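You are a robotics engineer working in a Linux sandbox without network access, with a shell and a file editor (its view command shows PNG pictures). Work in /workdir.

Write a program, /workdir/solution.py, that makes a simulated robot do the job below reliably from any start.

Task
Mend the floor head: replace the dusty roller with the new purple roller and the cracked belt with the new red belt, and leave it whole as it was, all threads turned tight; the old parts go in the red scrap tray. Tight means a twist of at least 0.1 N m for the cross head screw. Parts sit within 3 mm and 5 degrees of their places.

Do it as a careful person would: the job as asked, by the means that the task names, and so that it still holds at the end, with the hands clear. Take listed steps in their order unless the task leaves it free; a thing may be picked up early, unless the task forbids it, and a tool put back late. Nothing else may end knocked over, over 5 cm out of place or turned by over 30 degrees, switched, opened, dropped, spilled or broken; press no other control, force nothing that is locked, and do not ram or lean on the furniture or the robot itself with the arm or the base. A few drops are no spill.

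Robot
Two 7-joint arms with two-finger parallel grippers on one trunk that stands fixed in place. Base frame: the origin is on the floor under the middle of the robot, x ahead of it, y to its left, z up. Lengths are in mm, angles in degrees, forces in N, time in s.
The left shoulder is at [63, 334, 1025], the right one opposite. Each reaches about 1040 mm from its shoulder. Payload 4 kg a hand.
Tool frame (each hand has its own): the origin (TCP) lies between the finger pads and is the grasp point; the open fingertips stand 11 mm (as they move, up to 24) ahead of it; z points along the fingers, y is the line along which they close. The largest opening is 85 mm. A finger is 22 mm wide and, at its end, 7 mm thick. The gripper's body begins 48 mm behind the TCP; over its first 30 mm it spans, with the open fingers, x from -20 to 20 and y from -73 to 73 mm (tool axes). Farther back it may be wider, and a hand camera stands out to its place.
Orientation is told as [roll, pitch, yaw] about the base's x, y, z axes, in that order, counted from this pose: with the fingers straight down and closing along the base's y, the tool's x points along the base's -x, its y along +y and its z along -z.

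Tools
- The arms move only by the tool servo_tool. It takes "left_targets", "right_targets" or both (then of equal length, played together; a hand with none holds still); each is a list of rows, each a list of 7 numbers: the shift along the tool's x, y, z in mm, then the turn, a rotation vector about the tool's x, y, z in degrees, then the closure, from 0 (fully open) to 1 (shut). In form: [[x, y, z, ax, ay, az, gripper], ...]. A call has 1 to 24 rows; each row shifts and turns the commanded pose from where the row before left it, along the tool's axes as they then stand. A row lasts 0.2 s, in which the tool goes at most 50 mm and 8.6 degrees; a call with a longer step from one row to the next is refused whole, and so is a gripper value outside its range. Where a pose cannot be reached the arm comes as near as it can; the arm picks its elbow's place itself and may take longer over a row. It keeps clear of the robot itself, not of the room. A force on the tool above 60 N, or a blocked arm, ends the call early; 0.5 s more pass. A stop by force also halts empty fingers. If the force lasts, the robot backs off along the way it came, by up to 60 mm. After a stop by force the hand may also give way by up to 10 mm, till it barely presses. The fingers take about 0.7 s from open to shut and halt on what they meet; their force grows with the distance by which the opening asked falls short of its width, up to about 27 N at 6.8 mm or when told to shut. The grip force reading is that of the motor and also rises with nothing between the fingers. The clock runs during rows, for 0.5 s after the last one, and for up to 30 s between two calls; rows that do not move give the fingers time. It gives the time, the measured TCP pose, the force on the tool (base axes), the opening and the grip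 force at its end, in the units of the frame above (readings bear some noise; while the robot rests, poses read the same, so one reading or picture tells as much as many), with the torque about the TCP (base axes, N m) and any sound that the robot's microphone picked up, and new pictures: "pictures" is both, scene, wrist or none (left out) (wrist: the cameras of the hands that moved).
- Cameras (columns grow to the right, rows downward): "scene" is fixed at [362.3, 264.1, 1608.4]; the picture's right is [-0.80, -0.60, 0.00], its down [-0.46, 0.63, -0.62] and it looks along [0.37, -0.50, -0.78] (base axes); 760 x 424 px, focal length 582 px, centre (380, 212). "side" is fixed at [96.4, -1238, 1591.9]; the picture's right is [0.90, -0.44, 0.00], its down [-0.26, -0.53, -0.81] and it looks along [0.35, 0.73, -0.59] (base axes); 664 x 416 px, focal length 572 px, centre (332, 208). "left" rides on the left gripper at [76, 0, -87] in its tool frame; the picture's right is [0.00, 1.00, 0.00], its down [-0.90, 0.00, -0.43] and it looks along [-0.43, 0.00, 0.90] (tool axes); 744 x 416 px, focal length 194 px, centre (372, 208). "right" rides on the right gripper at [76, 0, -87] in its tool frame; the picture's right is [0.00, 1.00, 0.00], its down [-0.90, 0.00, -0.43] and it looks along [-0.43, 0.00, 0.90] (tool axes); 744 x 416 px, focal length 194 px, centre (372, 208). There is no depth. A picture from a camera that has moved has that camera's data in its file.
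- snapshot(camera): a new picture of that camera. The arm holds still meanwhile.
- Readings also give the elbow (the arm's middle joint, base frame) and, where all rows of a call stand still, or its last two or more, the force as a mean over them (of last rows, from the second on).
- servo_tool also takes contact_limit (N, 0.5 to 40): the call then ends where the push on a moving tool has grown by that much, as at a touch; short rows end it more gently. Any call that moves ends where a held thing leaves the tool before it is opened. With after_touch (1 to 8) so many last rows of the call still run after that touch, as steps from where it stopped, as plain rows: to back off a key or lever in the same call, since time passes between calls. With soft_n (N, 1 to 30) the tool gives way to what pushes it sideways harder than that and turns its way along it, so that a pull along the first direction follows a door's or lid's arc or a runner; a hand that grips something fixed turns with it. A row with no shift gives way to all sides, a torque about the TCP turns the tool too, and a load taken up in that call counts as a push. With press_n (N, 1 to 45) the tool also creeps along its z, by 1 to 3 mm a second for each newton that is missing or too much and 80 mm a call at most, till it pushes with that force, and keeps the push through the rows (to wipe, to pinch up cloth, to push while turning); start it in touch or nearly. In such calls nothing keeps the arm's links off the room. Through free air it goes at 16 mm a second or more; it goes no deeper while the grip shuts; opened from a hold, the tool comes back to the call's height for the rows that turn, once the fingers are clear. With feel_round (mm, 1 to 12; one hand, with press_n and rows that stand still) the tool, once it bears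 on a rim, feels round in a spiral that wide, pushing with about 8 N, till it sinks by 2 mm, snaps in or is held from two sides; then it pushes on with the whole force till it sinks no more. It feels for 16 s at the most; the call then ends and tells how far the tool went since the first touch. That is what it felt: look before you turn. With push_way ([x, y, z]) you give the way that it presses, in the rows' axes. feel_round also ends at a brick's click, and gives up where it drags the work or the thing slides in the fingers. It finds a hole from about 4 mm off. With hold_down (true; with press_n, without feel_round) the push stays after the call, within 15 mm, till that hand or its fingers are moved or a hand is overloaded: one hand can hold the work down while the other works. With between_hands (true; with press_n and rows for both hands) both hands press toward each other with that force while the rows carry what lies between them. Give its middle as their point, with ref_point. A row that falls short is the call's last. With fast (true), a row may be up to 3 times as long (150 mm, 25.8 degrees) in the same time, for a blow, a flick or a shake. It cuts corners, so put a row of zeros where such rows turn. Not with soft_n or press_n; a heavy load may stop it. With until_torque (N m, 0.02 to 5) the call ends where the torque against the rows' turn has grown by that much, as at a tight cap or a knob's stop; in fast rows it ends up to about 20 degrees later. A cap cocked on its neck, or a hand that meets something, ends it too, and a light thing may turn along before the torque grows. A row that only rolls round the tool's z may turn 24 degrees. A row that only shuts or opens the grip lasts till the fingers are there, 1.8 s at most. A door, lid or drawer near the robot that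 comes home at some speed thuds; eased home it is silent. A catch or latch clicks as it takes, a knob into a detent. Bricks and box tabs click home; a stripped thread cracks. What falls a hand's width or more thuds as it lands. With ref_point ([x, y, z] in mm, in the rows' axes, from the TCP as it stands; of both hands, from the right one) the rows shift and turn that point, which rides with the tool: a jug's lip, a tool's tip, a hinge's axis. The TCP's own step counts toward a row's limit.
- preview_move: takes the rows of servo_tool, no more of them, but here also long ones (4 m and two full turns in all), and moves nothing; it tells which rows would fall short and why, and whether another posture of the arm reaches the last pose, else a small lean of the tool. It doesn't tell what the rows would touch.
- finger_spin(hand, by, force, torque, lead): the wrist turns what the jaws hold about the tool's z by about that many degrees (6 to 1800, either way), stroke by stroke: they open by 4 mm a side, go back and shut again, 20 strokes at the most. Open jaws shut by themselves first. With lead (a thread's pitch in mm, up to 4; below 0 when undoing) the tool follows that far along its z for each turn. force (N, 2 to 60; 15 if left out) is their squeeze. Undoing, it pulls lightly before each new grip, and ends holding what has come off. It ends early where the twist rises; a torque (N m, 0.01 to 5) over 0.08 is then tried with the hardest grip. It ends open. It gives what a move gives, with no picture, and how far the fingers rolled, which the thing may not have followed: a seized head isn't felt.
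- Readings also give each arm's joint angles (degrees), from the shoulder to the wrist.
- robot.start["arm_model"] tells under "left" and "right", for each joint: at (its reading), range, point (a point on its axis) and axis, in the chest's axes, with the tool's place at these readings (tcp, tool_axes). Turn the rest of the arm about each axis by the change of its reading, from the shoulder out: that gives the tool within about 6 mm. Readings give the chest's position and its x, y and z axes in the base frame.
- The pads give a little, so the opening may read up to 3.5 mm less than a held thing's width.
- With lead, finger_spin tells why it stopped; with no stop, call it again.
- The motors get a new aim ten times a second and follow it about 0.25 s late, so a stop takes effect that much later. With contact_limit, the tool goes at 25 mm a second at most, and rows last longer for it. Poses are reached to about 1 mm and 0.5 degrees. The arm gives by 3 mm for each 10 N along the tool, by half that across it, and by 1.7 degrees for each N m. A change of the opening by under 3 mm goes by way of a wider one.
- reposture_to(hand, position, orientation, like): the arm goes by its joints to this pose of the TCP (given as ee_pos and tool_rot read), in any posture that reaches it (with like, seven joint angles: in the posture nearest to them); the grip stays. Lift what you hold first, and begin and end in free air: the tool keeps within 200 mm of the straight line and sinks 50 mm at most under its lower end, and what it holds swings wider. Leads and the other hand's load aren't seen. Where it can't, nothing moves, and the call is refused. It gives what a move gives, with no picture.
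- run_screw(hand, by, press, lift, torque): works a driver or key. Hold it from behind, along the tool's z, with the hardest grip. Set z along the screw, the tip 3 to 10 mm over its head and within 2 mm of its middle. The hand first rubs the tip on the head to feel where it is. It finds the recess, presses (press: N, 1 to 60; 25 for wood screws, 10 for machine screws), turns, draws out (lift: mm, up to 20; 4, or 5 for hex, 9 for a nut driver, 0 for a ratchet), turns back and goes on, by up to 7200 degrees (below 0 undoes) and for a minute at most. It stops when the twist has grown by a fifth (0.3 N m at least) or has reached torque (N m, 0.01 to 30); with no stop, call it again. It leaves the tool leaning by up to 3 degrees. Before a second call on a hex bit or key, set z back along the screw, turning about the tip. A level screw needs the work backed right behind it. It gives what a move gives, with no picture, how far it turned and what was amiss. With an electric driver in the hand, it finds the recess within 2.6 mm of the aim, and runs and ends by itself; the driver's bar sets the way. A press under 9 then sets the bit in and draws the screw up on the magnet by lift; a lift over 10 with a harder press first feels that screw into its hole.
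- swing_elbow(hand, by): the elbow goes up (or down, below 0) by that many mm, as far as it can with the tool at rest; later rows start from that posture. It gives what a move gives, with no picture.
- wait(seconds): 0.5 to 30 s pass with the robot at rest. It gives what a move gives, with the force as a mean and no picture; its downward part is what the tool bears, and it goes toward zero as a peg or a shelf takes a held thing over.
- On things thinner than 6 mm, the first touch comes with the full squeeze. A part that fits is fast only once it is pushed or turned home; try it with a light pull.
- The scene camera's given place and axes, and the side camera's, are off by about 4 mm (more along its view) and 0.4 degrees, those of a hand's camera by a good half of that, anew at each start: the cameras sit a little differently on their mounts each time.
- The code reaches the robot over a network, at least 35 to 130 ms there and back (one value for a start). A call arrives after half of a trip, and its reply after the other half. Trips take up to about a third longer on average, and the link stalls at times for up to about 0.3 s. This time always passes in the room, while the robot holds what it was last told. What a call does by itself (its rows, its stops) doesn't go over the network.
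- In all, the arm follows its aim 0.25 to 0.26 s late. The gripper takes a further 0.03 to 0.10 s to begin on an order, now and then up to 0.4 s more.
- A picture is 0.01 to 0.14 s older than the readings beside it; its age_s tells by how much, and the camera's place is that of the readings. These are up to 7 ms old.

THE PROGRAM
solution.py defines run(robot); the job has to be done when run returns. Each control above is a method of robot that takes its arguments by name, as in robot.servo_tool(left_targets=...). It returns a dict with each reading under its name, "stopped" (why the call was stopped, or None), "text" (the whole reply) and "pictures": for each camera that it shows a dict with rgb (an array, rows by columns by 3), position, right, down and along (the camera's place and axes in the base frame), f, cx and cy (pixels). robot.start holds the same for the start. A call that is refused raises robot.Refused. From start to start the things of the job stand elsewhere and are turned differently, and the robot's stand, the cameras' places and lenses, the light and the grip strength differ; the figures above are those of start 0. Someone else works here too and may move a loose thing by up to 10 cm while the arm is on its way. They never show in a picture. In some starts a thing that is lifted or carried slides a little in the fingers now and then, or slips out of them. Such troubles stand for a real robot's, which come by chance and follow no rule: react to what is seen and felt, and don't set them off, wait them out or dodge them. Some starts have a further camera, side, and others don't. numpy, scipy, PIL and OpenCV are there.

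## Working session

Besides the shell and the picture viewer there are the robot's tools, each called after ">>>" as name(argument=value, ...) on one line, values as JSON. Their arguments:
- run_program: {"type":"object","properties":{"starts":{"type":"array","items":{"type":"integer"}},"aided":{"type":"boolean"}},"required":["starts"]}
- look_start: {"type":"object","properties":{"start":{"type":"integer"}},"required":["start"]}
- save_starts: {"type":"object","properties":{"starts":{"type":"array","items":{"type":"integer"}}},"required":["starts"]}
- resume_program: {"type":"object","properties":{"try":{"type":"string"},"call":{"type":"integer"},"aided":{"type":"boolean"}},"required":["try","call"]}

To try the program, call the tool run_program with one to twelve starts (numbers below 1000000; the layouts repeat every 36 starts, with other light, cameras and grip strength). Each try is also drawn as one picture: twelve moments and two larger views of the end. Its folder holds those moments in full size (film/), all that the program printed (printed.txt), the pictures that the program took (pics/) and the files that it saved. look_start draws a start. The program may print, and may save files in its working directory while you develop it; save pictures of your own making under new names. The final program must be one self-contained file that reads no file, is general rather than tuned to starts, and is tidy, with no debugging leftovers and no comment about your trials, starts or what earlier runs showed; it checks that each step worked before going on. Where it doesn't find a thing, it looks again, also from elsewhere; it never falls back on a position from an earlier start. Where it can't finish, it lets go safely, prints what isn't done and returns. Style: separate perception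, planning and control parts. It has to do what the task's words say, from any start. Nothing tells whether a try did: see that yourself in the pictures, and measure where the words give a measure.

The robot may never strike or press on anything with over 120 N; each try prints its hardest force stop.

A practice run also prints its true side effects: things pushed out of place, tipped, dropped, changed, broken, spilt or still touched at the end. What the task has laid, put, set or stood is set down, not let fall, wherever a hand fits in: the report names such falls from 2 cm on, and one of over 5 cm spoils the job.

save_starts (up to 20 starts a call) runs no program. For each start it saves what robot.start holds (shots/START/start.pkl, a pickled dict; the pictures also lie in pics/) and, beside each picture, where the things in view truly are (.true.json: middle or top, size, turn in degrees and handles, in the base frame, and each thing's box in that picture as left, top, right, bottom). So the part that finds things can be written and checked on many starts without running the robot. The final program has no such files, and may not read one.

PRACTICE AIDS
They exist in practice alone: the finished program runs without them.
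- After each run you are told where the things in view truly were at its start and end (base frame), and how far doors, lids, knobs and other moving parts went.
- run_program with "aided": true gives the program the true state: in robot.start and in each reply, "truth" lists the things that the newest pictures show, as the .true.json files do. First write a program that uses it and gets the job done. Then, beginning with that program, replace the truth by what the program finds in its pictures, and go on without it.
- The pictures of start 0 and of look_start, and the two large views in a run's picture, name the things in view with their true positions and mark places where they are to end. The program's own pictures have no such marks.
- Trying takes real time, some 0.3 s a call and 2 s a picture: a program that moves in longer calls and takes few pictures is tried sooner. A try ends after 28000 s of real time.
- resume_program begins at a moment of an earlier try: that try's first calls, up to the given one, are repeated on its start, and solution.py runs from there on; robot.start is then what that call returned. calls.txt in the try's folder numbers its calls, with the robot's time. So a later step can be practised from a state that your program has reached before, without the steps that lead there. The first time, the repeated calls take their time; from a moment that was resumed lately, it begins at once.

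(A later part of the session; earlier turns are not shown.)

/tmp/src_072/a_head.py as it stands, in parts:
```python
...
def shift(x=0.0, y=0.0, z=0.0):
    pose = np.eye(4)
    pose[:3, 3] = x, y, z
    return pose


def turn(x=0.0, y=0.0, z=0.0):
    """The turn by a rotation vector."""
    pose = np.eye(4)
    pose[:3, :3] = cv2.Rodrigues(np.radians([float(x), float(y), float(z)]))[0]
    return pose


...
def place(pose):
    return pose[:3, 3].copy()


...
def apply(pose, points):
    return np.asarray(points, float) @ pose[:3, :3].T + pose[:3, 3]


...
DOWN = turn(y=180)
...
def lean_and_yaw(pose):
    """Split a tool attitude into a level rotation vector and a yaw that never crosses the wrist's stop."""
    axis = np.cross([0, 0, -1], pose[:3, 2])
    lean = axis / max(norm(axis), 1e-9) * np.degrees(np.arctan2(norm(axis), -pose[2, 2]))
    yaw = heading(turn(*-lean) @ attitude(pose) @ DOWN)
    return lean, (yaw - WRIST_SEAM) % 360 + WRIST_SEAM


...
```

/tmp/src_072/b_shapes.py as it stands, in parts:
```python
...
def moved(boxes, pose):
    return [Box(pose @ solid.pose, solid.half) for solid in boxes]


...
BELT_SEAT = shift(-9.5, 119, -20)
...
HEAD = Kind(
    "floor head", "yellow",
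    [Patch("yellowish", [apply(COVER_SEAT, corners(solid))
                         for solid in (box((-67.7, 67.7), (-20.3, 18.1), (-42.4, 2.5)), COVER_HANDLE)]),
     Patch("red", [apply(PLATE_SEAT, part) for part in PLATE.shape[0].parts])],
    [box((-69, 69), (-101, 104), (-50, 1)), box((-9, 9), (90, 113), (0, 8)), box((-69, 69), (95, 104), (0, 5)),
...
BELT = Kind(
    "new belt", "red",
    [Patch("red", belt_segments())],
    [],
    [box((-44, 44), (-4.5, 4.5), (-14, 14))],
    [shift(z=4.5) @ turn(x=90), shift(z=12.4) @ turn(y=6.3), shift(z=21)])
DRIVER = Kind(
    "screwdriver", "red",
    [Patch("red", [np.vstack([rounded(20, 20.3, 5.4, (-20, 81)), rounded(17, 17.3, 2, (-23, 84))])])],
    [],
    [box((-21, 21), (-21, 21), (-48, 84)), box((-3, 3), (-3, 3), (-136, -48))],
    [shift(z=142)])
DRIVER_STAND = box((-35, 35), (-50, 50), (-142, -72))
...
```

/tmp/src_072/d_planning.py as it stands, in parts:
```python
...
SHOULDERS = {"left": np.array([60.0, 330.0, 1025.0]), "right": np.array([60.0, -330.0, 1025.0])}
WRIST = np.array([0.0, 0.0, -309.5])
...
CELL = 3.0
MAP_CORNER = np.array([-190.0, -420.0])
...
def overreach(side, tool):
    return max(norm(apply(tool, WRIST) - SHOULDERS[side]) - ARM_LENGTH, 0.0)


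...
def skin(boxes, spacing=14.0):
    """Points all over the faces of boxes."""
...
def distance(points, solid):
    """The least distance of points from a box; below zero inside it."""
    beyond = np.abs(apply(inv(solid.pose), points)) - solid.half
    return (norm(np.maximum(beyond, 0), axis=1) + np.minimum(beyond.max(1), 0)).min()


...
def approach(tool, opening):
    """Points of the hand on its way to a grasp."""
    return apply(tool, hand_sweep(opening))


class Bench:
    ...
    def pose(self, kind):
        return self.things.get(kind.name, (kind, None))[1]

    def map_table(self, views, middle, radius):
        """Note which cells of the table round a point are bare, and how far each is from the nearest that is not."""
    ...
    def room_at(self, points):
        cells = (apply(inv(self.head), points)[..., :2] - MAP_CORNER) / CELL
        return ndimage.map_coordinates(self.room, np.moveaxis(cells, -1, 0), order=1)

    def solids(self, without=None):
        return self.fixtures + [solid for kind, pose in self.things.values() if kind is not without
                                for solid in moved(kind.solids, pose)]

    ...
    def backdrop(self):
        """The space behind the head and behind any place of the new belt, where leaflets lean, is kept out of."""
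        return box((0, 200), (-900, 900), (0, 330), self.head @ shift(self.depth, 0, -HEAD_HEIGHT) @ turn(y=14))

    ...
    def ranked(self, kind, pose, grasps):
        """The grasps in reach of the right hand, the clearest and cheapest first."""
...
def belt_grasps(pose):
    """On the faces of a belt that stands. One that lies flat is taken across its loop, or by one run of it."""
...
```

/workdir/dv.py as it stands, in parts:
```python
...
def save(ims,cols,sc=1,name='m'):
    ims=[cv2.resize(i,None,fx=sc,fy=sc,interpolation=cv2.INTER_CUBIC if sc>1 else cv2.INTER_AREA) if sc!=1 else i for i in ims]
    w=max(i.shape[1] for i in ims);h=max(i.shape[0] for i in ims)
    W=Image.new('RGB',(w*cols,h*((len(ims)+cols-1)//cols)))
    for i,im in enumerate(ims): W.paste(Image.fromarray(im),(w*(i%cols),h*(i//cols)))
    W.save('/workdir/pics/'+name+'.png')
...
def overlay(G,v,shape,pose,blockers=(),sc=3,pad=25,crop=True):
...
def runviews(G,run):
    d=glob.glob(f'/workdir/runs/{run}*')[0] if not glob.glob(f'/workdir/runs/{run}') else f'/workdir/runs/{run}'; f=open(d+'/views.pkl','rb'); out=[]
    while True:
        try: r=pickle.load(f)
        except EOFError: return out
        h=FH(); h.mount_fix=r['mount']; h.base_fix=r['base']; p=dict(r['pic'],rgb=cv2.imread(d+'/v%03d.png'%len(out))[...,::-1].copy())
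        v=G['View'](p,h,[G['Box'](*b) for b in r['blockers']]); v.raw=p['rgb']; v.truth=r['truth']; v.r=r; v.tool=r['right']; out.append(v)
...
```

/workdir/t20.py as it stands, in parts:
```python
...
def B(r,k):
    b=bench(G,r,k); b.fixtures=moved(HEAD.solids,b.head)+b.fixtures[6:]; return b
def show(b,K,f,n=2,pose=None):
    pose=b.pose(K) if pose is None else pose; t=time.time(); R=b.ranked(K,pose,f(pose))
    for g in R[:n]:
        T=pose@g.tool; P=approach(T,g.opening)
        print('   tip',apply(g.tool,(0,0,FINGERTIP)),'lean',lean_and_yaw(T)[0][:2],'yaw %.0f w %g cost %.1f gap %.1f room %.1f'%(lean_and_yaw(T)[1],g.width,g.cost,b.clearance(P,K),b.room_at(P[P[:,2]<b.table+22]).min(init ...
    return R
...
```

```bash
cd /workdir; cat src/b_shapes.py; sed -n 1,200p src/d_planning.py
```

```text
# ======================================================================================
# Shapes of the things, each in its own frame
# ======================================================================================

Box = namedtuple("Box", "pose half")
Patch = namedtuple("Patch", "colour parts")
# colour gives a thing away, shape is its coloured patches, screens are its parts that may hide them,
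# solids stand for it in clearance checks and rests are the poses in which it can lie on a level.
Kind = namedtuple("Kind", "name colour shape screens solids rests")


def box(x, y, z, frame=np.eye(4)):
    low, high = np.sort([x, y, z]).T
    return Box(frame @ shift(*(low + high) / 2), (high - low) / 2)


def moved(boxes, pose):
    return [Box(pose @ solid.pose, solid.half) for solid in boxes]


def corners(solid):
    return apply(solid.pose, np.array(list(itertools.product((-1, 1), repeat=3))) * solid.half)


def rounded(half_x, half_y, radius, z):
    """The corners of an upright prism with rounded edges."""
    angles = np.radians(np.arange(7.5, 360, 15))
    ring = np.c_[np.cos(angles), np.sin(angles)]
    ring = np.sign(ring) * [half_x - radius, half_y - radius] + radius * ring
    return np.array([[*point, height] for height in z for point in ring])


FULL_OPENING = 85.0
FINGERTIP = 24.0
CAMERA_ON_HAND = np.array([76.0, 0.0, -87.0])


def hand_boxes(opening):
    """The hand in its tool frame; the fingers come first."""
    half, back = opening / 2, 13 * (opening / FULL_OPENING) ** 3
    knuckle = np.array([half + 20, -16 - back])
    link = np.array([62, -65]) - knuckle
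    boxes = []
    for side in (turn(), turn(z=180)):
        boxes += [box((-11, 11), (half, half + 7), (18 - back, FINGERTIP - back), side),
                  box((-11, 11), (half, half + 13), (-12 - back, 18 - back), side),
                  box((-19, 19), (half, half + 23), (-50, -12 - back), side),
                  box((-15, 15), (0, norm(link)), (-22, 4),
                      side @ shift(0, *knuckle) @ turn(x=np.degrees(np.arctan2(link[1], link[0]))))]
    return boxes + [box((-18, 18), (-45, 45), (-90, -54)), box((-37, 37), (-45, 45), (-90, -65)),
                    box((-45, 45), (-45, 45), (-330, -90)),
                    box((-62, -40), (-18, 18), (-120, -85)), box((45, 100), (-25, 25), (-125, -85)),
                    box((35, 80), (-45, 45), (-175, -125))]


def belt_segments():
    """The belt round its two pulleys: the small one is at +x, and y runs along their axes."""
    sections = []
    for middle, radius, angles in ((-28.3, 15.7, np.linspace(84, 276, 9)), (35.3, 9.0, np.linspace(-84, 84, 6))):
        sections += [[[middle + r * np.cos(angle), y, r * np.sin(angle)]
                      for r in (radius - BELT_THICKNESS, radius) for y in (-BELT_WIDTH / 2, BELT_WIDTH / 2)]
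                     for angle in np.radians(angles)]
    return [np.array(a + b) for a, b in zip(sections, sections[1:] + sections[:1])]


def bristle_tufts(row):
    """The tufts of one of the roller's three V-shaped rows: white, yellow, green."""
    along = np.arange(-78.0, 79, 6)
    angles = np.radians(58.5 + 120 * row - 1.5 * np.abs(along))
    return np.c_[15.5 * np.sin(angles), along, 15.5 * np.cos(angles)]


# The head's frame lies in the middle of the housing's top; its y points to the belt, its x to the wheels.
HEAD_HEIGHT = 60.0
PLATE_SEAT = shift(30.5, -3, 0)
PLATE_REST = shift(66, -18, 6) @ PLATE_SEAT @ turn(y=-1)
COVER_SEAT = shift(0, 124.6, 0)
ROLLER_SEAT = shift(-38, 2.2, -20)
# A roller whose pulley end has not found its slot and lies on top of it.
ROLLER_PERCH = ROLLER_SEAT @ shift(y=-92) @ turn(x=8) @ shift(y=92)
BELT_SEAT = shift(-9.5, 119, -20)
SCREW_HEADS = np.array([[8.0, -86, 8], [56, -72, 8], [56, 63, 8], [8, 80, 8]])
DRIVER_TIP = np.array([0.0, 0.0, -136.0])
BIT_POINT = 1.4
DRIVER_BAR = np.array([0.0, 0.0, -34.0])
ROLLER_MIDDLE = np.array([0.0, 13.0, 0.0])
ROLLER_WIDTH = 37.0
BELT_WIDTH = 9.0
BELT_THICKNESS = 3.1
COVER_HANDLE = box((-19, 19), (-4.5, 6.5), (0, 13.8))
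COVER_TILTS = [shift(z=40), shift(z=18) @ turn(x=-90), shift(z=21) @ turn(x=90)]
WHEELS = [box((-22, 22), (-7, 7), (-9, 9), shift(90, y, -16) @ turn(y=angle))
          for y in (-60, 60) for angle in (0, 45, 90, 135)]
OPEN_HEAD_WALLS = [box((-14, 68), (-100, 101), (-60, -1)), box((-68, -62), (-100, 101), (-60, -1))]

PLATE = Kind(
    "sole plate", "red",
    [Patch("red", [corners(box((-42.4, -39.5), (-78.4, 90.6), (5.1, 7)))])],
    [box((-8.5, 8.5), (-23.5, 23.5), (0, 17.5))],
    [box((-99, 38), (-97, 113), (-6, 9)), box((-8, 8), (-23, 23), (0, 17))],
    [shift(z=HEAD_HEIGHT)])
COVER = Kind(
    "belt cover", "yellow",
    [Patch("yellowish", [corners(solid) for solid in (
        COVER_HANDLE, box((-67.7, 67.7), (-20.3, 18.1), (0, 2.5)), box((-67.7, 67.7), (15.6, 18.1), (-40, 2.5)),
        box((-67.7, -65.2), (-21.3, 18.1), (-40, 2.5)), box((65.2, 67.7), (-21.3, 18.1), (-40, 2.5)))])],
    [],
    [box((-68, 68), (-23, 18), (-40, 3)), COVER_HANDLE],
    [shift(z=40), shift(z=HEAD_HEIGHT)])
HEAD = Kind(
    "floor head", "yellow",
    [Patch("yellowish", [apply(COVER_SEAT, corners(solid))
                         for solid in (box((-67.7, 67.7), (-20.3, 18.1), (-42.4, 2.5)), COVER_HANDLE)]),
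     Patch("red", [apply(PLATE_SEAT, part) for part in PLATE.shape[0].parts])],
    [box((-69, 69), (-101, 104), (-50, 1)), box((-9, 9), (90, 113), (0, 8)), box((-69, 69), (95, 104), (0, 5)),
     *moved(PLATE.screens, PLATE_SEAT)],
    [box((-68, 68), (-100, 101), (-60, 0)), box((-56, 50), (101, 126), (-60, -6)),
     box((68, 98), (-53, 53), (-40, -5)), box((68, 140), (-20, 20), (-45, -5)),
     box((-77, 122), (-111, 150), (-75, -51)), *WHEELS],
    [shift(z=HEAD_HEIGHT)])
ROLLER = Kind(
    "new roller", "purple",
    [Patch("purple", [apply(turn(x=90), rounded(12, 12, 12, (-84.6, 84.6)))])],
    [],
    [box((-17, 17), (-97, 123), (-17, 17))],
    [shift(z=20) @ turn(z=90)])
BELT = Kind(
    "new belt", "red",
    [Patch("red", belt_segments())],
    [],
    [box((-44, 44), (-4.5, 4.5), (-14, 14))],
    [shift(z=4.5) @ turn(x=90), shift(z=12.4) @ turn(y=6.3), shift(z=21)])
DRIVER = Kind(
    "screwdriver", "red",
    [Patch("red", [np.vstack([rounded(20, 20.3, 5.4, (-20, 81)), rounded(17, 17.3, 2, (-23, 84))])])],
    [],
    [box((-21, 21), (-21, 21), (-48, 84)), box((-3, 3), (-3, 3), (-136, -48))],
    [shift(z=142)])
DRIVER_STAND = box((-35, 35), (-50, 50), (-142, -72))
# The old parts have no telling colour; they show as what has changed since an earlier picture.
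OLD_ROLLER = ROLLER._replace(name="dusty roller", colour="changed",
                             shape=[Patch("changed", [apply(turn(x=90), rounded(14, 14, 14, (-123, 97)))])])
OLD_BELT = BELT._replace(name="cracked belt", colour="changed", shape=[Patch("changed", belt_segments())])
TRAY = Kind(
    "scrap tray", "red",
    [Patch("red", [np.vstack([rounded(127.5, 55, 8, (24,)), rounded(124.5, 52, 8, (0,))])])],
    [],
    [box((-128, 128), (-55, 55), (0, 24))],
    [shift()])


# ======================================================================================
# Planning
# ======================================================================================

# tool is the tool's pose in the thing's frame; cost ranks grasps that are equally clear.
# cant is the angle by which the pads meet the thing askew, and by which they then set it straight.
Grasp = namedtuple("Grasp", "tool opening width cost cant", defaults=[0])

SHOULDERS = {"left": np.array([60.0, 330.0, 1025.0]), "right": np.array([60.0, -330.0, 1025.0])}
WRIST = np.array([0.0, 0.0, -309.5])
ARM_LENGTH = 728.0
CELL = 3.0
MAP_CORNER = np.array([-190.0, -420.0])
MAP_CELLS = (145, 300)
CLUTTER_HEIGHT = 22.0
PLATE_HOLD = 29.5
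ROLLER_HOLD = 9.0
BELT_HOLD = (10, -9.5)
BELT_WORKSPACE = box((-68, 68), (101, 145), (-60, 0))


def overreach(side, tool):
    return max(norm(apply(tool, WRIST) - SHOULDERS[side]) - ARM_LENGTH, 0.0)


def eased(side, tool):
    """A tool pose, leant towards the shoulder if the arm is too short for it."""
    axis = np.cross(SHOULDERS[side] - apply(tool, WRIST), tool[:3, 2])
    angle = 1.1 * np.degrees(overreach(side, tool) / norm(WRIST))
    return shift(*place(tool)) @ turn(*axis * angle / norm(axis)) @ attitude(tool)


def raised(side, tool, level):
    """A tool pose, brought up to a level if it is lower."""
    return eased(side, shift(z=level - tool[2, 3]) @ tool) if tool[2, 3] < level else tool


def skin(boxes, spacing=14.0):
    """Points all over the faces of boxes."""
    points = []
    for solid in boxes:
        axes = [np.linspace(-1, 1, 2 + int(2 * half / spacing)) for half in solid.half]
        grid = np.stack(np.meshgrid(*axes), -1).reshape(-1, 3)
        points.append(apply(solid.pose, grid[np.abs(grid).max(1) == 1] * solid.half))
    return np.concatenate(points)


def distance(points, solid):
    """The least distance of points from a box; below zero inside it."""
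    beyond = np.abs(apply(inv(solid.pose), points)) - solid.half
    return (norm(np.maximum(beyond, 0), axis=1) + np.minimum(beyond.max(1), 0)).min()


@functools.cache
def hand_sweep(opening):
    return np.concatenate([skin(hand_boxes(opening)) - (0, 0, back) for back in (0, 30, 60)])


def approach(tool, opening):
    """Points of the hand on its way to a grasp."""
    return apply(tool, hand_sweep(opening))


class Bench:
    """What is known of the work place: the head, the things about it and the bare table."""

    def __init__(self, head):
        self.head = head
        self.table = head[2, 3] - HEAD_HEIGHT
        self.fixtures = moved(HEAD.solids, head)
        self.things = {}
        self.fallen = set()
        self.failed_grasps = []
        self.room = np.zeros(MAP_CELLS)
        self.depth = 155.0

    def note(self, kind, pose):
        self.things[kind.name] = kind, pose
        if kind is BELT:
            self.depth = max(self.depth, apply(inv(self.head) @ pose, corners(BELT.solids[0]))[:, 0].max())

    def forget(self, kind):
        del self.things[kind.name]
        self.fallen.discard(kind.name)

    def note_fall(self, kind, pose):
        self.note(kind, shift(z=self.table - pose[2, 3]) @ pose)
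        self.fallen.add(kind.name)

    def pose(self, kind):
        return self.things.get(kind.name, (kind, None))[1]

    def map_table(self, views, middle, radius):
        """Note which cells of the table round a point are bare, and how far each is from the nearest that is not."""
        cells = np.moveaxis(np.indices(MAP_CELLS), 0, -1) * CELL + MAP_CORNER
        points = apply(self.head, np.dstack([cells, np.full(MAP_CELLS, -HEAD_HEIGHT)]))
        near, before = norm((points - middle)[..., :2], axis=2) < radius, self.room > 0
        bare = np.where(near, bare_table(views, points, self.fixtures, before), before)
        bare[0] = False
        self.room = CELL * (ndimage.distance_transform_edt(bare) - ndimage.distance_transform_edt(~bare))

    def room_at(self, points):
        cells = (apply(inv(self.head), points)[..., :2] - MAP_CORNER) / CELL
        return ndimage.map_coordinates(self.room, np.moveaxis(cells, -1, 0), order=1)

    def solids(self, without=None):
        return self.fixtures + [solid for kind, pose in self.things.values() if kind is not without
                                for solid in moved(kind.solids, pose)]

    def screens(self, kind):
        """What may hide a thing; a fallen one may lie in the open head."""
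        if kind.name in self.fallen:
            return moved(OPEN_HEAD_WALLS, self.head)
        return self.solids(kind)

    def beside_head(self):
        """The things that lie where others are laid aside."""
        return [kind for kind, pose in self.things.values() if (inv(self.head) @ pose)[1, 3] > 150]

    def in_channel(self, roller):
        """Whether a roller lies so deep in the head that no fingers fit beside it."""
        x, y, z = apply(inv(self.head @ ROLLER_SEAT) @ roller, ROLLER_MIDDLE) - ROLLER_MIDDLE
        return abs(x) < 12 and abs(y) < 30 and z < 16

    def in_tray(self, kind):
        spine = corners(kind.solids[0]) * (kind.solids[0].half > 20)
        return np.all(np.abs(apply(inv(self.pose(TRAY)) @ self.pose(kind), spine)) < (125, 45, 35))

    def backdrop(self):
        """The space behind the head and behind any place of the new belt, where leaflets lean, is kept out of."""
        return box((0, 200), (-900, 900), (0, 330), self.head @ shift(self.depth, 0, -HEAD_HEIGHT) @ turn(y=14))

    def clearance(self, points, without=None):
        return min(distance(points, solid) for solid in self.solids(without) + [self.backdrop()])

    def route(self, side, start, goal, body):
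        """Poses that lead up, across and down to a goal, no higher than the things on the way call for."""
        points, routes = skin(body, 25), []
        for height, detour in itertools.product(range(60, 340, 20), (False, True)):
            stops = [raised(side, end, self.table + height) for end in (start, goal)]
            if detour:
                _, y, z = (place(stops[0]) + place(stops[1])) / 2
                stops[1:1] = [shift(self.head[0, 3] - 70, y, z) @ attitude(end) for end in stops]
            tools = stops[:1] + [tool for a, b in zip(stops, stops[1:]) for tool in steps(a, b, 20, 10)]
            swept = np.concatenate([apply(tool, points) for tool in tools])
            gaps = [distance(swept, solid) for solid in self.solids() + [self.backdrop()]]
            gaps = np.array([*gaps, swept[:, 2].min() - self.table - CLUTTER_HEIGHT])
            risk = np.maximum(12 - gaps, 0).sum() + 3 * np.maximum(5 - gaps, 0).sum()
            risk += 12 * max(overreach(side, tool) for tool in tools)
            routes.append((risk + height / 40 + detour / 4, stops + [goal]))
            if not risk:
                break
        return min(routes, key=lambda route: route[0])[1]

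    def vantage(self, point, body):
        """A clear pose of the right hand from which its camera looks down on a point."""
        points, (ahead, across, _) = skin(body, 25), point - SHOULDERS["right"]
        bearing = np.degrees(np.arctan2(across, ahead))
        for back, height in itertools.product(range(30, 300, 50), (230, 280, 330, 380)):
            tool = (shift(*point[:2], self.table + height) @ turn(z=bearing) @ shift(x=-back) @ turn(y=-back / 10)
                    @ turn(z=max(20 - bearing, 15)) @ DOWN @ shift(*-CAMERA_ON_HAND))
            if not overreach("right", tool) and self.clearance(apply(tool, points)) > 20:
                break
        return tool

    def allows(self, tool, opening):
        """Whether the right hand can be at a pose without overreaching or sinking into the table."""
        lowest = min(corners(solid)[:, 2].min() for solid in moved(hand_boxes(opening), tool))
        return not overreach("right", tool) and tool[2, 2] < -0.2 and lowest > self.table - 10

    def ranked(self, kind, pose, grasps):
        """The grasps in reach of the right hand, the clearest and cheapest first."""
        def worth(grasp):
            tool = pose @ grasp.tool
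            points = approach(tool, grasp.opening)
            gap = self.clearance(points, kind)
            room = self.room_at(points[points[:, 2] < self.table + CLUTTER_HEIGHT]).min(initial=4)
            repeats = sum(np.exp(-np.hypot(*apart(tool, failed @ turn(z=flip))) / 25)
                          for failed in self.failed_grasps for flip in (0, 180))
            freedom = min(gap, 8) / 2 + 2 * min(gap - 2, 0) + np.clip(min(room, 4 * room), -12, 4)
            return freedom - grasp.cost - 5 * repeats

        possible = (grasp for grasp in grasps if self.allows(pose @ grasp.tool, grasp.opening))
        return sorted(possible, key=worth, reverse=True)

    def meetings(self, tools, giver):
        """Those tool poses that keep a taking hand clear of the giving one and of the bench, the clearest first."""
        def gap(tool):
            points = apply(tool, skin(hand_boxes(28)[8:]))
            return min(self.clearance(points), *(distance(points, solid) for solid in giver))

        return sorted((tool for tool in tools if gap(tool) > 5), key=gap, reverse=True)

    def parking(self, kind, grip):
        """Poses on the bare table beside the head where the right hand can leave a thing, the best first."""
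        def footprint(solid):
            return skin([Box(solid.pose, solid.half * (np.abs(solid.pose[2, :3]) < 0.7))], 10)

        solids = self.solids(kind) + moved([BELT_WORKSPACE], self.head)
        taken = cKDTree(np.concatenate([footprint(solid) for solid in solids])[:, :2])
```

```bash
cd /workdir; sed -n 200,337p src/d_planning.py; python - <<'EOF'
import cv2, numpy as np
d='runs/072_start124/'
im=[cv2.imread(d+'v%03d.png'%i) for i in (12,15,16,21)]
cv2.imwrite('pics/m.png',np.vstack([np.hstack(im[:2]),np.hstack(im[2:])]))
EOF
ls runs/072_start124/film; cat t20.py dv.py | head -70
```

```text
        taken = cKDTree(np.concatenate([footprint(solid) for solid in solids])[:, :2])
        x, y = np.mgrid[-170:131:10, 180:421:10].reshape(2, -1)
        spots, places = apply(self.head, np.c_[x, y, np.full(len(x), -HEAD_HEIGHT)]), []
        liking = -np.abs(x + 40) / 10 - y / 10
        for yaw in range(-180, 180, 180 if kind is ROLLER else 15):
            pose = turn(z=heading(self.head) + yaw) @ rest_for(kind, grip)
            points = spots[:, None] + footprint(moved(kind.solids, pose)[0])
            room = np.minimum(self.room_at(points), 145 - apply(inv(self.head), points)[..., 0]).min(1)
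            for i in np.flatnonzero(room > 3):
                gap = taken.query(points[i, :, :2], distance_upper_bound=60)[0].min()
                if gap > 14:
                    worth = min(room[i], 20) + min(gap, 50) - abs(yaw) / 15 + liking[i]
                    places.append((worth, shift(*spots[i]) @ pose))
        places.sort(key=lambda entry: -entry[0])
        hand, tried = apply(inv(grip), skin(hand_boxes(50))), []
        for _, pose in places:
            fresh = all(np.abs((pose - other) * [50, 50, 50, 1]).max() > 15 for other in tried)
            leaving, fetching = shift(20, 20, 100) @ pose @ inv(grip), shift(*apply(pose, (0, 0, 100))) @ DOWN
            if fresh and not overreach("right", leaving) and not overreach("right", fetching):
                tried.append(pose)
                if self.clearance(apply(pose, hand), kind) > 8 and self.allows(pose @ inv(grip), 50):
                    yield pose

    def tray_places(self, kind, grip, aside, now):
        """Poses of a held thing lengthwise in the tray, some way aside from its middle; the lesser turn first."""
        tray, rest = self.pose(TRAY), rest_for(kind, grip)
        spot = tray @ turn(z=0 if tray[0, 0] > 0 else 180) @ shift(0, aside, 4)
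        centred = shift(x=-(rest @ kind.solids[0].pose)[0, 3]) @ rest
        return sorted((spot @ turn(z=yaw) @ centred for yaw in (0, 180)), key=lambda pose: apart(pose, now)[1])

    def plate_would_bar_belt(self):
        """Whether the sole plate, once it is moved back, stands in the way of the best grasps of the new belt."""
        pose, plate = self.pose(BELT), moved(PLATE.solids, self.head @ PLATE_REST)[0]
        return any(distance(approach(pose @ grasp.tool, grasp.opening), plate) < 12
                   for grasp in self.ranked(BELT, pose, belt_grasps(pose))[:3])


def rest_for(kind, grip):
    """The way of lying that leaves the hand most upright, but for the cover: the one nearest to standing."""
    if kind is COVER:
        return next((rest for rest in COVER_TILTS if (rest @ inv(grip))[2, 2] < -0.22), COVER_TILTS[-1])
    return min(kind.rests, key=lambda rest: (rest @ inv(grip))[2, 2] + rest[2, 3] / 100)


def in_place(offset):
    """Whether a part that sits at an offset from its place is near enough."""
    gap, angle = apart(offset, np.eye(4))
    return gap < 2.4 and angle < 4


def canted(angle):
    """The move of the tool that leans it sideways about its fingertips."""
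    return shift(z=FINGERTIP - 4) @ turn(x=angle) @ shift(z=4 - FINGERTIP)


def belt_grasps(pose):
    """On the faces of a belt that stands. One that lies flat is taken across its loop, or by one run of it."""
    grasps = []
    for pitch, yaw in itertools.product((0, -5, 5, -10, 10, -20, 20, -30, 30), (180, 0)):
        fingers = (shift(z=11 * abs(np.sin(np.radians(pitch)))) @ turn(y=pitch) @ turn(z=yaw) @ DOWN
                   @ shift(z=-FINGERTIP))
        if abs(pose[2, 1]) < 0.7:
            upright = turn(x=0 if pose[2, 2] > 0 else 180)
            for (x, z), cant in itertools.product((BELT_HOLD, (-15, -9), (-22, 5), (0, 2), (20, 0)), (0, -12, 12)):
                cost = abs(pitch) / 10 + abs(cant) / 8 + 3 * (yaw == 0 or (x, z) != BELT_HOLD)
                grasps.append(Grasp(upright @ shift(x, 0, z) @ fingers @ canted(cant), 20, BELT_WIDTH, cost, cant))
            continue
        level = turn(x=-90 * np.sign(pose[2, 1]))
        for (x, width, play), cant in itertools.product(((-28, 31, 11), (36, 19, 11), (42, 18, 7)), (0, -9, 9)):
            tool = level @ shift(x, 0, abs(cant) / 5 - 7) @ fingers @ canted(cant)
            cost = abs(pitch) / 12 + abs(cant) * width / 150 + (play < 10)
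            grasps.append(Grasp(tool, width + play, width, cost, cant))
        for x, side, lean in itertools.product((-19, -5, 10, 24), (-1, 1), (-11, -8, -4, 0, 10, 20)):
            run = level @ shift(x, side * (11.2 - 0.105 * x), abs(lean) / 5 - 7) @ turn(z=-6 * side)
            cant = lean * side * (1 if yaw == 0 else -1)
            opening, cost = 10 - x / 10 + abs(lean) / 10, 1.3 + x / 15 + abs(pitch) / 12 + abs(lean) / 8
            grasps.append(Grasp(run @ fingers @ canted(cant), opening, BELT_THICKNESS, cost, cant))
    return grasps


def fit_for_pulleys(grip):
    """Whether a belt is held so that the fingers pass between the pulleys."""
    x, _, z = apply(inv(grip), (0, 0, FINGERTIP))
    return grip[2, 2] < -0.92 and abs(x - BELT_HOLD[0]) < 5 and -14 < z < 0


def belt_end_holds(end):
    """Tool poses on the faces of the belt's small end (1) or big end (-1), slanted to leave its upper run free."""
    return [shift(35 if end > 0 else -30) @ turn(y=130 * end) @ turn(z=yaw) @ DOWN @ shift(z=-FINGERTIP)
            for yaw in (0, 180)]


def unrolled(pose):
    """A roller's pose without its roll, and how far its square end blocks are from level."""
    roll = np.degrees(np.arctan2(-pose[2, 0], pose[2, 2]))
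    return pose @ turn(y=-roll), (roll + 45) % 90 - 45


def roller_grasps(pose):
    """Best round the roller's middle, leaning with its end blocks as far as the table allows."""
    level, roll = unrolled(pose)
    square = np.clip(roll, -17, 17)
    leans = square, -17, -8, 0, 8, 17
    return [Grasp(inv(pose) @ level @ shift(y=ROLLER_HOLD + y) @ turn(y=lean) @ turn(x=pitch) @ turn(z=yaw) @ DOWN
                  @ shift(z=-18.5), 50, ROLLER_WIDTH, abs(lean - square) / 2 + abs(pitch) / 2 + abs(y) / 4 + yaw / 90)
            for y, lean, pitch, yaw in itertools.product((0, -45, 45), leans, (0, -25, 25), (90, 270))]


def fit_for_slots(grip):
    """Whether a roller is held square, near its middle and with its end blocks level."""
    return abs(unrolled(DOWN @ grip)[1]) < 10 and abs(grip[2, 1]) < 0.25 and abs(inv(grip)[1, 3] - ROLLER_HOLD) < 30


def plate_grasps(_):
    """Across the handle, so deep that the fingertips feel the plate."""
    return [Grasp(shift(z=PLATE_HOLD - 2) @ turn(z=90) @ DOWN @ canted(cant), 32, 16, cant, cant)
            for cant in (0, 1.5, 3)]


def cover_grasps(pose):
    """Across the handle. A cover that has fallen over is taken by the handle's ends, or else by an end wall."""
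    if pose[2, 2] > 0.8:
        return [Grasp(shift(z=27.5) @ turn(z=yaw) @ DOWN @ canted(cant), 28, 12, cost + abs(cant), cant)
                for yaw, cost in ((180, 0), (0, 6)) for cant in (0, -12, 12)]

    def fingers(slant):
        return turn(x=slant) @ turn(z=-90 * np.sign(slant)) @ DOWN @ shift(z=-FINGERTIP)

    return ([Grasp(shift(z=16.8) @ fingers(slant) @ shift(z=7), 52, 38, abs(slant) / 20)
             for slant in (-75, -65, -55, 55, 65, 75)]
            + [Grasp(shift(x, -13, -28) @ fingers(slant) @ shift(z=4), 18, 2.5, 10 + abs(slant) / 15)
               for x in (-66.5, 66.5) for slant in (90, 120, 145, -145)])


def driver_grasps(_):
    return [Grasp(turn(y=-55) @ DOWN @ shift(z=-6), 70, 42, 0)]


00_0s.png
01_18s.png
02_48s.png
03_73s.png
04_101s.png
05_123s.png
06_161s.png
07_191s.png
08_239s.png
09_292s.png
10_347s.png
11_389s.png
from dv import *
import time
G={}; exec(src(*'abcd'),G); globals().update({k:v for k,v in G.items() if k[0]!='_'})
np.set_printoptions(precision=0)
def B(r,k):
    b=bench(G,r,k); b.fixtures=moved(HEAD.solids,b.head)+b.fixtures[6:]; return b
def show(b,K,f,n=2,pose=None):
    pose=b.pose(K) if pose is None else pose; t=time.time(); R=b.ranked(K,pose,f(pose))
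    for g in R[:n]:
        T=pose@g.tool; P=approach(T,g.opening)
        print('   tip',apply(g.tool,(0,0,FINGERTIP)),'lean',lean_and_yaw(T)[0][:2],'yaw %.0f w %g cost %.1f gap %.1f room %.1f'%(lean_and_yaw(T)[1],g.width,g.cost,b.clearance(P,K),b.room_at(P[P[:,2]<b.table+22]).min(initial=4)),len(R),'%.1fs'%(time.time()-t))
    return R
if __name__=='__main__':
  for r,k in (('056_start52',1),('056_start53',8),('053_start60',3),('056_start48',8),('056_start61',8),('056_start55',1),('056_start50',8)):
    print(r); show(B(r,k),BELT,belt_grasps)
  for r in ('056_start51','056_start40','053_start38','053_start56'): print(r); show(B(r,7),ROLLER,roller_grasps,1)
  b=B('056_start56',4)
  for ang,z in ((-124.8,16.5),(140,15)):
    pose=shift(690,-88,720+z)@turn(x=ang); print('cover',ang)
    for i in range(4):
        b.note(COVER,pose); g=show(b,COVER,cover_grasps,1)[0]; grip=inv(g.tool)
        if grip[2,2]<-.8: break
        pose=next(b.parking(COVER,grip)); print('  ->',place(pose),rotvec(pose))
import pickle, numpy as np, cv2
from PIL import Image
def loadv(s,run='031'): return pickle.load(open(f'/workdir/runs/{run}_start{s}/views.pkl','rb'))
def save(ims,cols,sc=1,name='m'):
    ims=[cv2.resize(i,None,fx=sc,fy=sc,interpolation=cv2.INTER_CUBIC if sc>1 else cv2.INTER_AREA) if sc!=1 else i for i in ims]
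    w=max(i.shape[1] for i in ims);h=max(i.shape[0] for i in ims)
    W=Image.new('RGB',(w*cols,h*((len(ims)+cols-1)//cols)))
    for i,im in enumerate(ims): W.paste(Image.fromarray(im),(w*(i%cols),h*(i//cols)))
    W.save('/workdir/pics/'+name+'.png')
import glob
def src(*letters):
    return ''.join(open(glob.glob('/workdir/src/%s_*.py'%l)[0]).read() for l in letters)
class FH:
    def __init__(s): s.mount_fix=np.eye(4); s.base_fix=np.eye(4); s.pose=np.eye(4)
def mkviews(G,s,run='031'):
    V=loadv(s,run); H={'left':FH(),'right':FH()}; out={}
    for k,v in V.items():
        bl=[G['Box'](b.pose,b.half+2) for side,(T,w) in v['hands'].items() for b in G['moved'](G['hand_boxes'](w)[:(10 if side==v['side'] else None)],T)]
        out[k]=G['View'](v['pic'],H[v['side']],bl); out[k].raw=v['pic']['rgb']; out[k].truth=v['truth']; out[k].tool=v['hands'][v['side']][0]
    return out
def tru(V,n):
    for v in V.values():
        for t in v.truth:
            if t['name']==n: return t
def overlay(G,v,shape,pose,blockers=(),sc=3,pad=25,crop=True):
    im=cv2.resize(v.raw,None,fx=sc,fy=sc,interpolation=cv2.INTER_CUBIC); allp=[]
    for p in shape:
        P,N=G['outline'](v,p.parts,pose,blockers)
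        if not len(P): continue
        uv=v.project(G['apply'](pose,P)); e=G['edge_offsets'](v,p.colour,uv,N,3); allp.append(uv)
        for q,ee in zip(uv,e): cv2.circle(im,tuple(np.int32(np.round(((q+.5)*sc-.5)))),1 if sc>=3 else 0,(0,255,0) if abs(ee)<.6 else (0,255,255) if abs(ee)<1.2 else (255,255,255) if ee==ee else (0,0,255),-1)
    if not crop or not allp: return im if not crop else im[:10,:10]
    a=np.concatenate(allp); lo=np.maximum(a.min(0)-pad,0).astype(int)*sc; hi=(a.max(0)+pad).astype(int)*sc
    return im[lo[1]:hi[1],lo[0]:hi[0]]
np.set_printoptions(precision=2,suppress=True,linewidth=170)
def calib(G,s):
    V=mkviews(G,s); t=tru(V,'grey sole plate')['centre']; H={}
    for pre in ('','l_'): H[pre]=G['fit']([v for k,v in V.items() if k[:-1] in (pre+'s',pre+'c')],G['HEAD'],G['shift'](t[0],t[1]-5,780),[20,20,20,0,0,5],calibrate=True).pose
    return V,H
import json
def oldview(G,run,name,hand,w):
    d=json.load(open(f'/workdir/runs/{run}_start26/{name}.json')); d['rgb']=np.array(Image.open(f'/workdir/runs/{run}_start26/{name}.png').convert('RGB'))
    t=G['turn']; T=G['shift'](*d['tcp'])@t(z=d['rot'][2])@t(y=d['rot'][1])@t(x=d['rot'][0])@G['DOWN']
    v=G['View'](d,hand,[G['Box'](b.pose,b.half+2) for b in G['moved'](G['hand_boxes'](w)[:10],T)]); v.raw=d['rgb']; v.truth=d['truth']; v.tool=T; return v
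def runviews(G,run):
    d=glob.glob(f'/workdir/runs/{run}*')[0] if not glob.glob(f'/workdir/runs/{run}') else f'/workdir/runs/{run}'; f=open(d+'/views.pkl','rb'); out=[]
    while True:
```

View /workdir/pics/m.png

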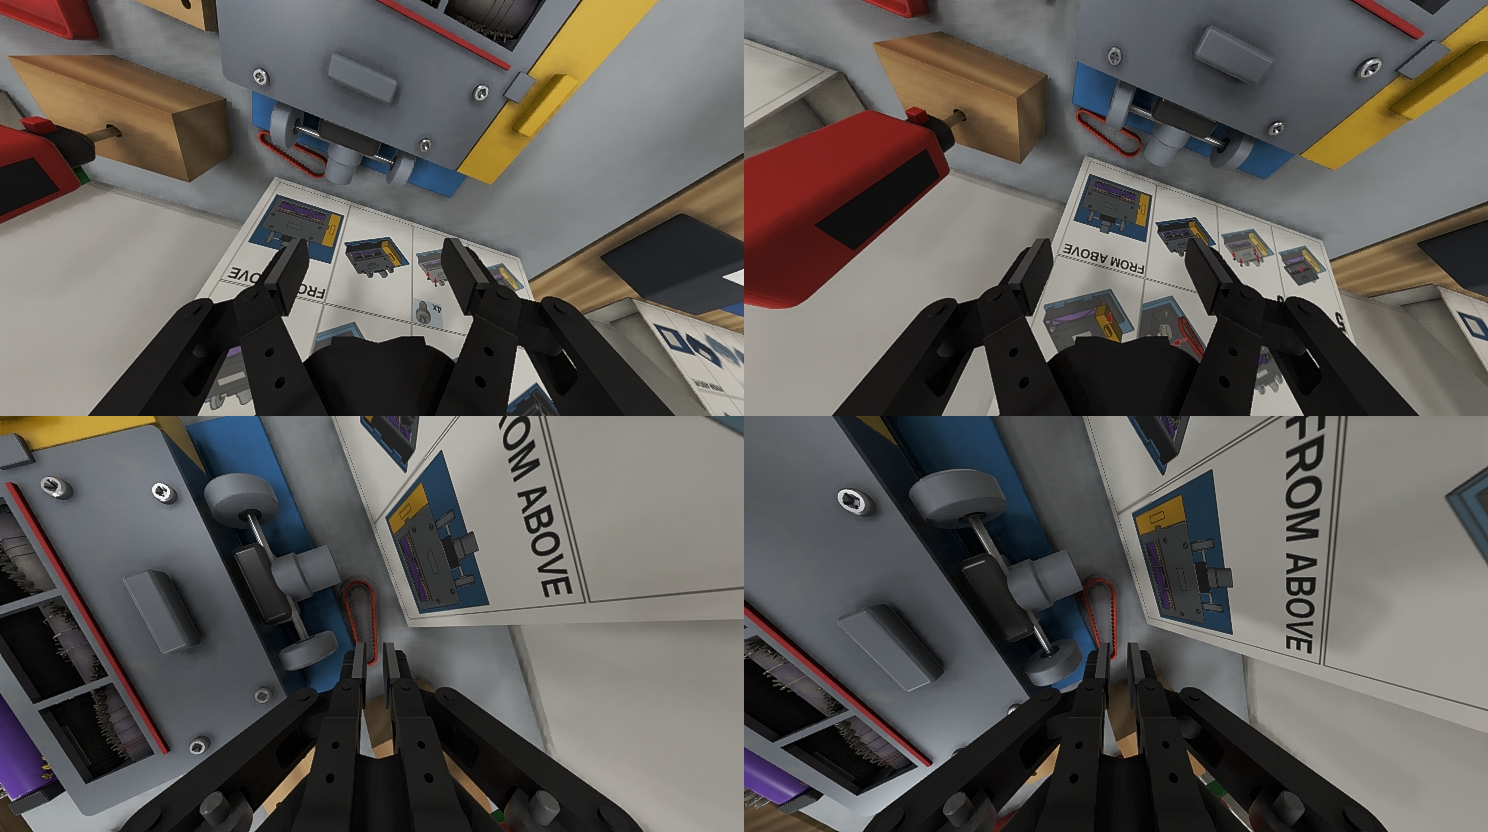

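```bash
cd /workdir; sed -n 48,80p dv.py; cat > t23.py <<'EOF'
from t20 import *
b=B('072_start124',1); V=runviews(G,'072_start124')
b.fixtures=moved(HEAD.solids,b.head)+moved([DRIVER_STAND],b.pose(DRIVER))
print('depth',b.depth, place(b.pose(BELT)))
show(b,BELT,belt_grasps,3)
r0=b.room.copy()
b.map_table(V[12:16],place(b.pose(BELT)),90)
show(b,BELT,belt_grasps,3)
def im(r):
    a=np.dstack([np.where(r>0,255,0)]*3).astype(np.uint8)
    for P,c in ((skin(moved(BELT.solids,b.pose(BELT)),3),(255,0,0)),(skin(b.fixtures,8),(0,0,255))):
        q=((apply(inv(b.head),P)[:,:2]-MAP_CORNER)/CELL).astype(int); q=q[(q[:,0]<145)]; a[q[:,0],q[:,1]]=c
    return a[60:,40:200]
save([im(r0),im(b.room)],2,4)
EOF
python t23.py
```

```text
        try: r=pickle.load(f)
        except EOFError: return out
        h=FH(); h.mount_fix=r['mount']; h.base_fix=r['base']; p=dict(r['pic'],rgb=cv2.imread(d+'/v%03d.png'%len(out))[...,::-1].copy())
        v=G['View'](p,h,[G['Box'](*b) for b in r['blockers']]); v.raw=p['rgb']; v.truth=r['truth']; v.r=r; v.tool=r['right']; out.append(v)
def wire(G,v,boxes,sc=2):
    im=cv2.resize(v.raw,None,fx=sc,fy=sc,interpolation=cv2.INTER_CUBIC)
    for b in boxes:
        uv=np.int32((v.project(G['corners'](b))+.5)*sc)
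        for i in range(8):
            for k in (1,2,4):
                if not i&k: cv2.line(im,tuple(map(int,uv[i])),tuple(map(int,uv[i|k])),(0,255,0),1)
    return im
def bench(G,run,k):
    B=pickle.load(open(f'/workdir/runs/{run}/state{k}.pkl','rb'))['B']; K={k.name:k for k in list(G.values()) if isinstance(k,G['Kind'])}
    b=G['Bench'](B['head']); vars(b).update(B,things={n:(K[n],p) for n,p in B['things'].items()},fixtures=[G['Box'](*x) for x in B['fixtures']]); return b
def plan(G,b,extra=()):
    im=cv2.resize(np.uint8(np.dstack([np.where(b.room>0,220,90)]*3)),None,fx=3,fy=3,interpolation=cv2.INTER_NEAREST)
    for s,c in [(s,(0,0,255)) for s in b.solids()]+[(s,(255,0,0)) for s in extra]:
        p=(G['apply'](np.linalg.inv(b.head),G['corners'](s))[:,:2]-G['MAP_CORNER'])[:,::-1]; cv2.polylines(im,[cv2.convexHull(np.int32(p))],True,c,1)
    return im
depth 165.9029833895571 [ 828. -326.  726.]
   tip [ 10.  -1. -11.] lean [ 15. -17.] yaw 249 w 3.1 cost 5.0 gap -3.4 room -7.6 256 2.7s
   tip [ 10.  -3. -11.] lean [  6. -14.] yaw 250 w 3.1 cost 4.2 gap -4.4 room -4.2 256 2.7s
   tip [ -5.  -3. -12.] lean [  6. -14.] yaw 70 w 3.1 cost 3.2 gap -8.5 room -0.8 256 2.7s
   tip [ 10.  -3. -11.] lean [  6. -14.] yaw 250 w 3.1 cost 4.2 gap -4.4 room 0.7 256 2.5s
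   tip [ -5.  -1. -12.] lean [ 15. -17.] yaw 69 w 3.1 cost 4.0 gap -6.4 room 2.3 256 2.6s
   tip [ -5.  -1. -12.] lean [ 15. -17.] yaw 249 w 3.1 cost 4.0 gap -6.4 room 2.3 256 2.6s
```

View /workdir/pics/m.png

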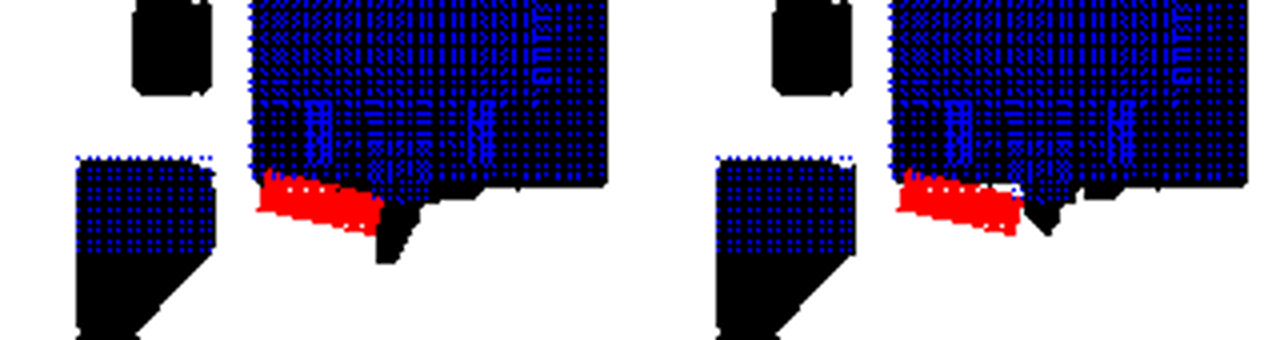

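```bash
cd /workdir; diff /tmp/src_067/d_planning.py src/d_planning.py | grep "^<" | cut -c1-150; cat > t24.py <<'EOF'
from t20 import *
b=B('072_start124',1); V=runviews(G,'072_start124')
b.fixtures=moved(HEAD.solids,b.head)+moved([DRIVER_STAND],b.pose(DRIVER))
b.map_table(V[12:16],place(b.pose(BELT)),90)
pose=b.pose(BELT); R=b.ranked(BELT,pose,belt_grasps(pose)); S=b.solids(BELT)+[b.backdrop()]
print(len(S),list(b.things))
for i,g in enumerate(R):
    T=pose@g.tool; P=approach(T,g.opening); d=np.array([distance(P,s) for s in S])
    near=norm(place(T)-(842.3,-312.5,747.5))<6
    if i<8 or near: print(i,'*' if near else ' ',place(T),lean_and_yaw(T)[0][:2],'yaw %.0f cost %.1f w %g'%(lean_and_yaw(T)[1],g.cost,g.width),{int(k):round(d[k]) for k in np.flatnonzero(d<4)},'room %.0f'%b.room_at(P[P[:,2]<b.table+22]).min(initial=4))
T=shift(842.3,-312.5,747.5)@turn(z=72.6)@turn(y=-11.3)@turn(x=-9.7)@DOWN; P=approach(T,12); d=np.array([distance(P,s) for s in S])
print(lean_and_yaw(T),overreach('right',T),{int(k):round(d[k]) for k in np.flatnonzero(d<4)},norm(apply(T,WRIST)-SHOULDERS['right']))
EOF
python t24.py; grep -c preview runs/072_start124/log.txt; grep preview runs/072_start124/calls.txt | head -3 | cut -c1-100
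```

```text
<         self.room = np.full(MAP_CELLS, 100.0)
<     def map_table(self, views):
<         """Note how far each cell of the table is from the nearest one that is not bare."""
<         bare = bare_table(views, points, self.fixtures)
<         """The space behind the head and the new belt, where leaflets lean, is kept out of."""
<         backs = [(inv(self.head) @ pose)[0, 3] + BELT.solids[0].half[0]
<                  for kind, pose in self.things.values() if kind is BELT]
<         frame = self.head @ shift(max([155.0, *backs]), 0, -HEAD_HEIGHT) @ turn(y=14)
<         return box((0, 200), (-900, 900), (0, 330), frame)
<             stops = [shift(z=max(self.table + height - end[2, 3], 0)) @ end for end in (start, goal)]
<             gap = min(self.clearance(swept), swept[:, 2].min() - self.table - CLUTTER_HEIGHT, 12)
<             gap -= 3 * max(overreach(side, tool) for tool in tools)
<             routes.append((gap + 3 * min(gap - 5, 0) - height / 40 - detour / 4, stops + [goal]))
<             if gap >= 12:
<         return max(routes, key=lambda route: route[0])[1]
<             run = level @ shift(x, side * (11.2 - 0.105 * x), -7) @ turn(z=-6 * side)
23 ['sole plate', 'belt cover', 'screwdriver', 'scrap tray', 'new roller', 'new belt']
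0   [ 831. -341.  746.] [  6. -14.] yaw 250 cost 4.2 w 3.1 {5: -4, 6: -2, 7: -3, 8: -4, 14: 2, 22: -4} room 1
1   [ 834. -331.  747.] [ 15. -17.] yaw 69 cost 4.0 w 3.1 {2: 3, 5: -5, 6: -2, 7: -6, 8: -6, 14: -2, 18: -6, 22: -4} room 2
2   [ 834. -331.  747.] [ 15. -17.] yaw 249 cost 4.0 w 3.1 {2: 3, 5: -5, 6: -2, 7: -6, 8: -6, 14: -2, 18: 3, 22: -4} room 2
3   [ 831. -341.  746.] [  6. -14.] yaw 70 cost 4.2 w 3.1 {5: -4, 6: -2, 7: -3, 8: -4, 14: 2, 18: -6, 22: -4} room 1
4   [ 831. -339.  745.] [  1. -12.] yaw 71 cost 3.8 w 3.1 {2: 3, 5: -4, 6: -1, 7: -6, 8: -4, 14: 3, 22: -7} room 1
5   [ 831. -339.  745.] [  1. -12.] yaw 251 cost 3.8 w 3.1 {2: 3, 5: -4, 6: -1, 7: -6, 8: -4, 14: 3, 22: -7} room 1
6   [ 838. -321.  747.] [ 24. -21.] yaw 248 cost 3.9 w 3.1 {0: 1, 2: 1, 5: -5, 6: -6, 7: -5, 8: -5, 13: 1, 14: -1, 18: -2, 22: -8} room 3
7   [ 833. -334.  747.] [ 24. -21.] yaw 248 cost 4.8 w 3.1 {0: 1, 2: 3, 5: -4, 6: -1, 7: -6, 8: -5, 13: 2, 14: -5, 18: -5, 22: -3} room 1
12 * [ 839. -317.  747.] [ 15. -17.] yaw 69 cost 3.1 w 3.1 {2: 0, 5: -2, 6: -2, 7: -4, 8: -4, 13: 4, 14: 3, 18: -3, 22: -9} room 4
13 * [ 839. -317.  747.] [ 15. -17.] yaw 249 cost 3.1 w 3.1 {2: 0, 5: -2, 6: -2, 7: -4, 8: -4, 14: 3, 22: -9} room 4
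25 * [ 840. -313.  746.] [  6. -14.] yaw 70 cost 2.2 w 3.1 {2: 0, 3: -1, 5: 1, 6: 4, 7: 0, 8: 1, 22: -13} room 4
26 * [ 840. -313.  746.] [  6. -14.] yaw 250 cost 2.2 w 3.1 {2: 0, 3: -1, 5: 1, 6: 4, 7: 0, 8: 1, 22: -13} room 4
29 * [ 840. -318.  746.] [ 16. -14.] yaw 70 cost 2.7 w 3.1 {2: 3, 5: -4, 6: -1, 7: -4, 8: -3, 13: 4, 18: -10, 22: -13} room 4
30 * [ 840. -318.  746.] [ 16. -14.] yaw 250 cost 2.7 w 3.1 {2: 3, 5: -4, 6: -1, 7: -4, 8: -3, 18: 2, 22: -13} room 4
105 * [ 841. -312.  745.] [  1. -12.] yaw 71 cost 1.8 w 3.1 {2: 1, 3: -4, 5: 2, 8: 2, 22: -16} room 4
106 * [ 841. -312.  745.] [  1. -12.] yaw 251 cost 1.8 w 3.1 {2: 1, 3: -4, 5: 2, 8: 2, 22: -16} room 4
157 * [ 841. -314.  746.] [  7. -11.] yaw 70 cost 1.9 w 3.1 {2: 3, 3: 0, 5: 2, 7: 3, 8: 3, 22: -18} room 4
158 * [ 841. -314.  746.] [  7. -11.] yaw 250 cost 1.9 w 3.1 {2: 3, 3: 0, 5: 2, 7: 3, 8: 3, 22: -18} room 4
161 * [ 841. -310.  744.] [ -4. -10.] yaw 71 cost 1.4 w 3.1 {2: 2, 3: -7, 22: -19} room 4
162 * [ 841. -310.  744.] [ -4. -10.] yaw 251 cost 1.4 w 3.1 {2: 2, 3: -7, 22: -19} room 4
(array([  8., -13.,   0.]), np.float64(71.63808367190192)) 0.0 {2: 2, 3: 0, 5: 3, 7: 2, 8: 3, 22: -16} 715.3917997383493
0
39 93.3 s preview_move
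61 143.9 s preview_move
83 191.2 s preview_move
```

```bash
cd /workdir; cat > t25.py <<'EOF'
from t20 import *
ims=[]
for r,ii in (('072_start92',(58,59)),('072_start110',None)):
    V=runviews(G,r)
    if ii is None:
        L=open(f'runs/{r}/log.txt').read().split('\n'); k=[i for i,l in enumerate(L) if l.startswith('seated new belt')][0]; n=int(L[k-1].split()[2]); ii=(n-1,n)
    for i in ii: ims.append(overlay(G,V[i],BELT.shape,V[i].r['head']@BELT_SEAT,sc=4,pad=14))
save(ims,4)
EOF
python t25.py; cat > solution.py <<'EOF'
def run(robot):
    r=robot.snapshot(camera='right')
    print([t for t in r['truth'] if 'red belt' in t['name']])
EOF
```

```text
(no output)
```

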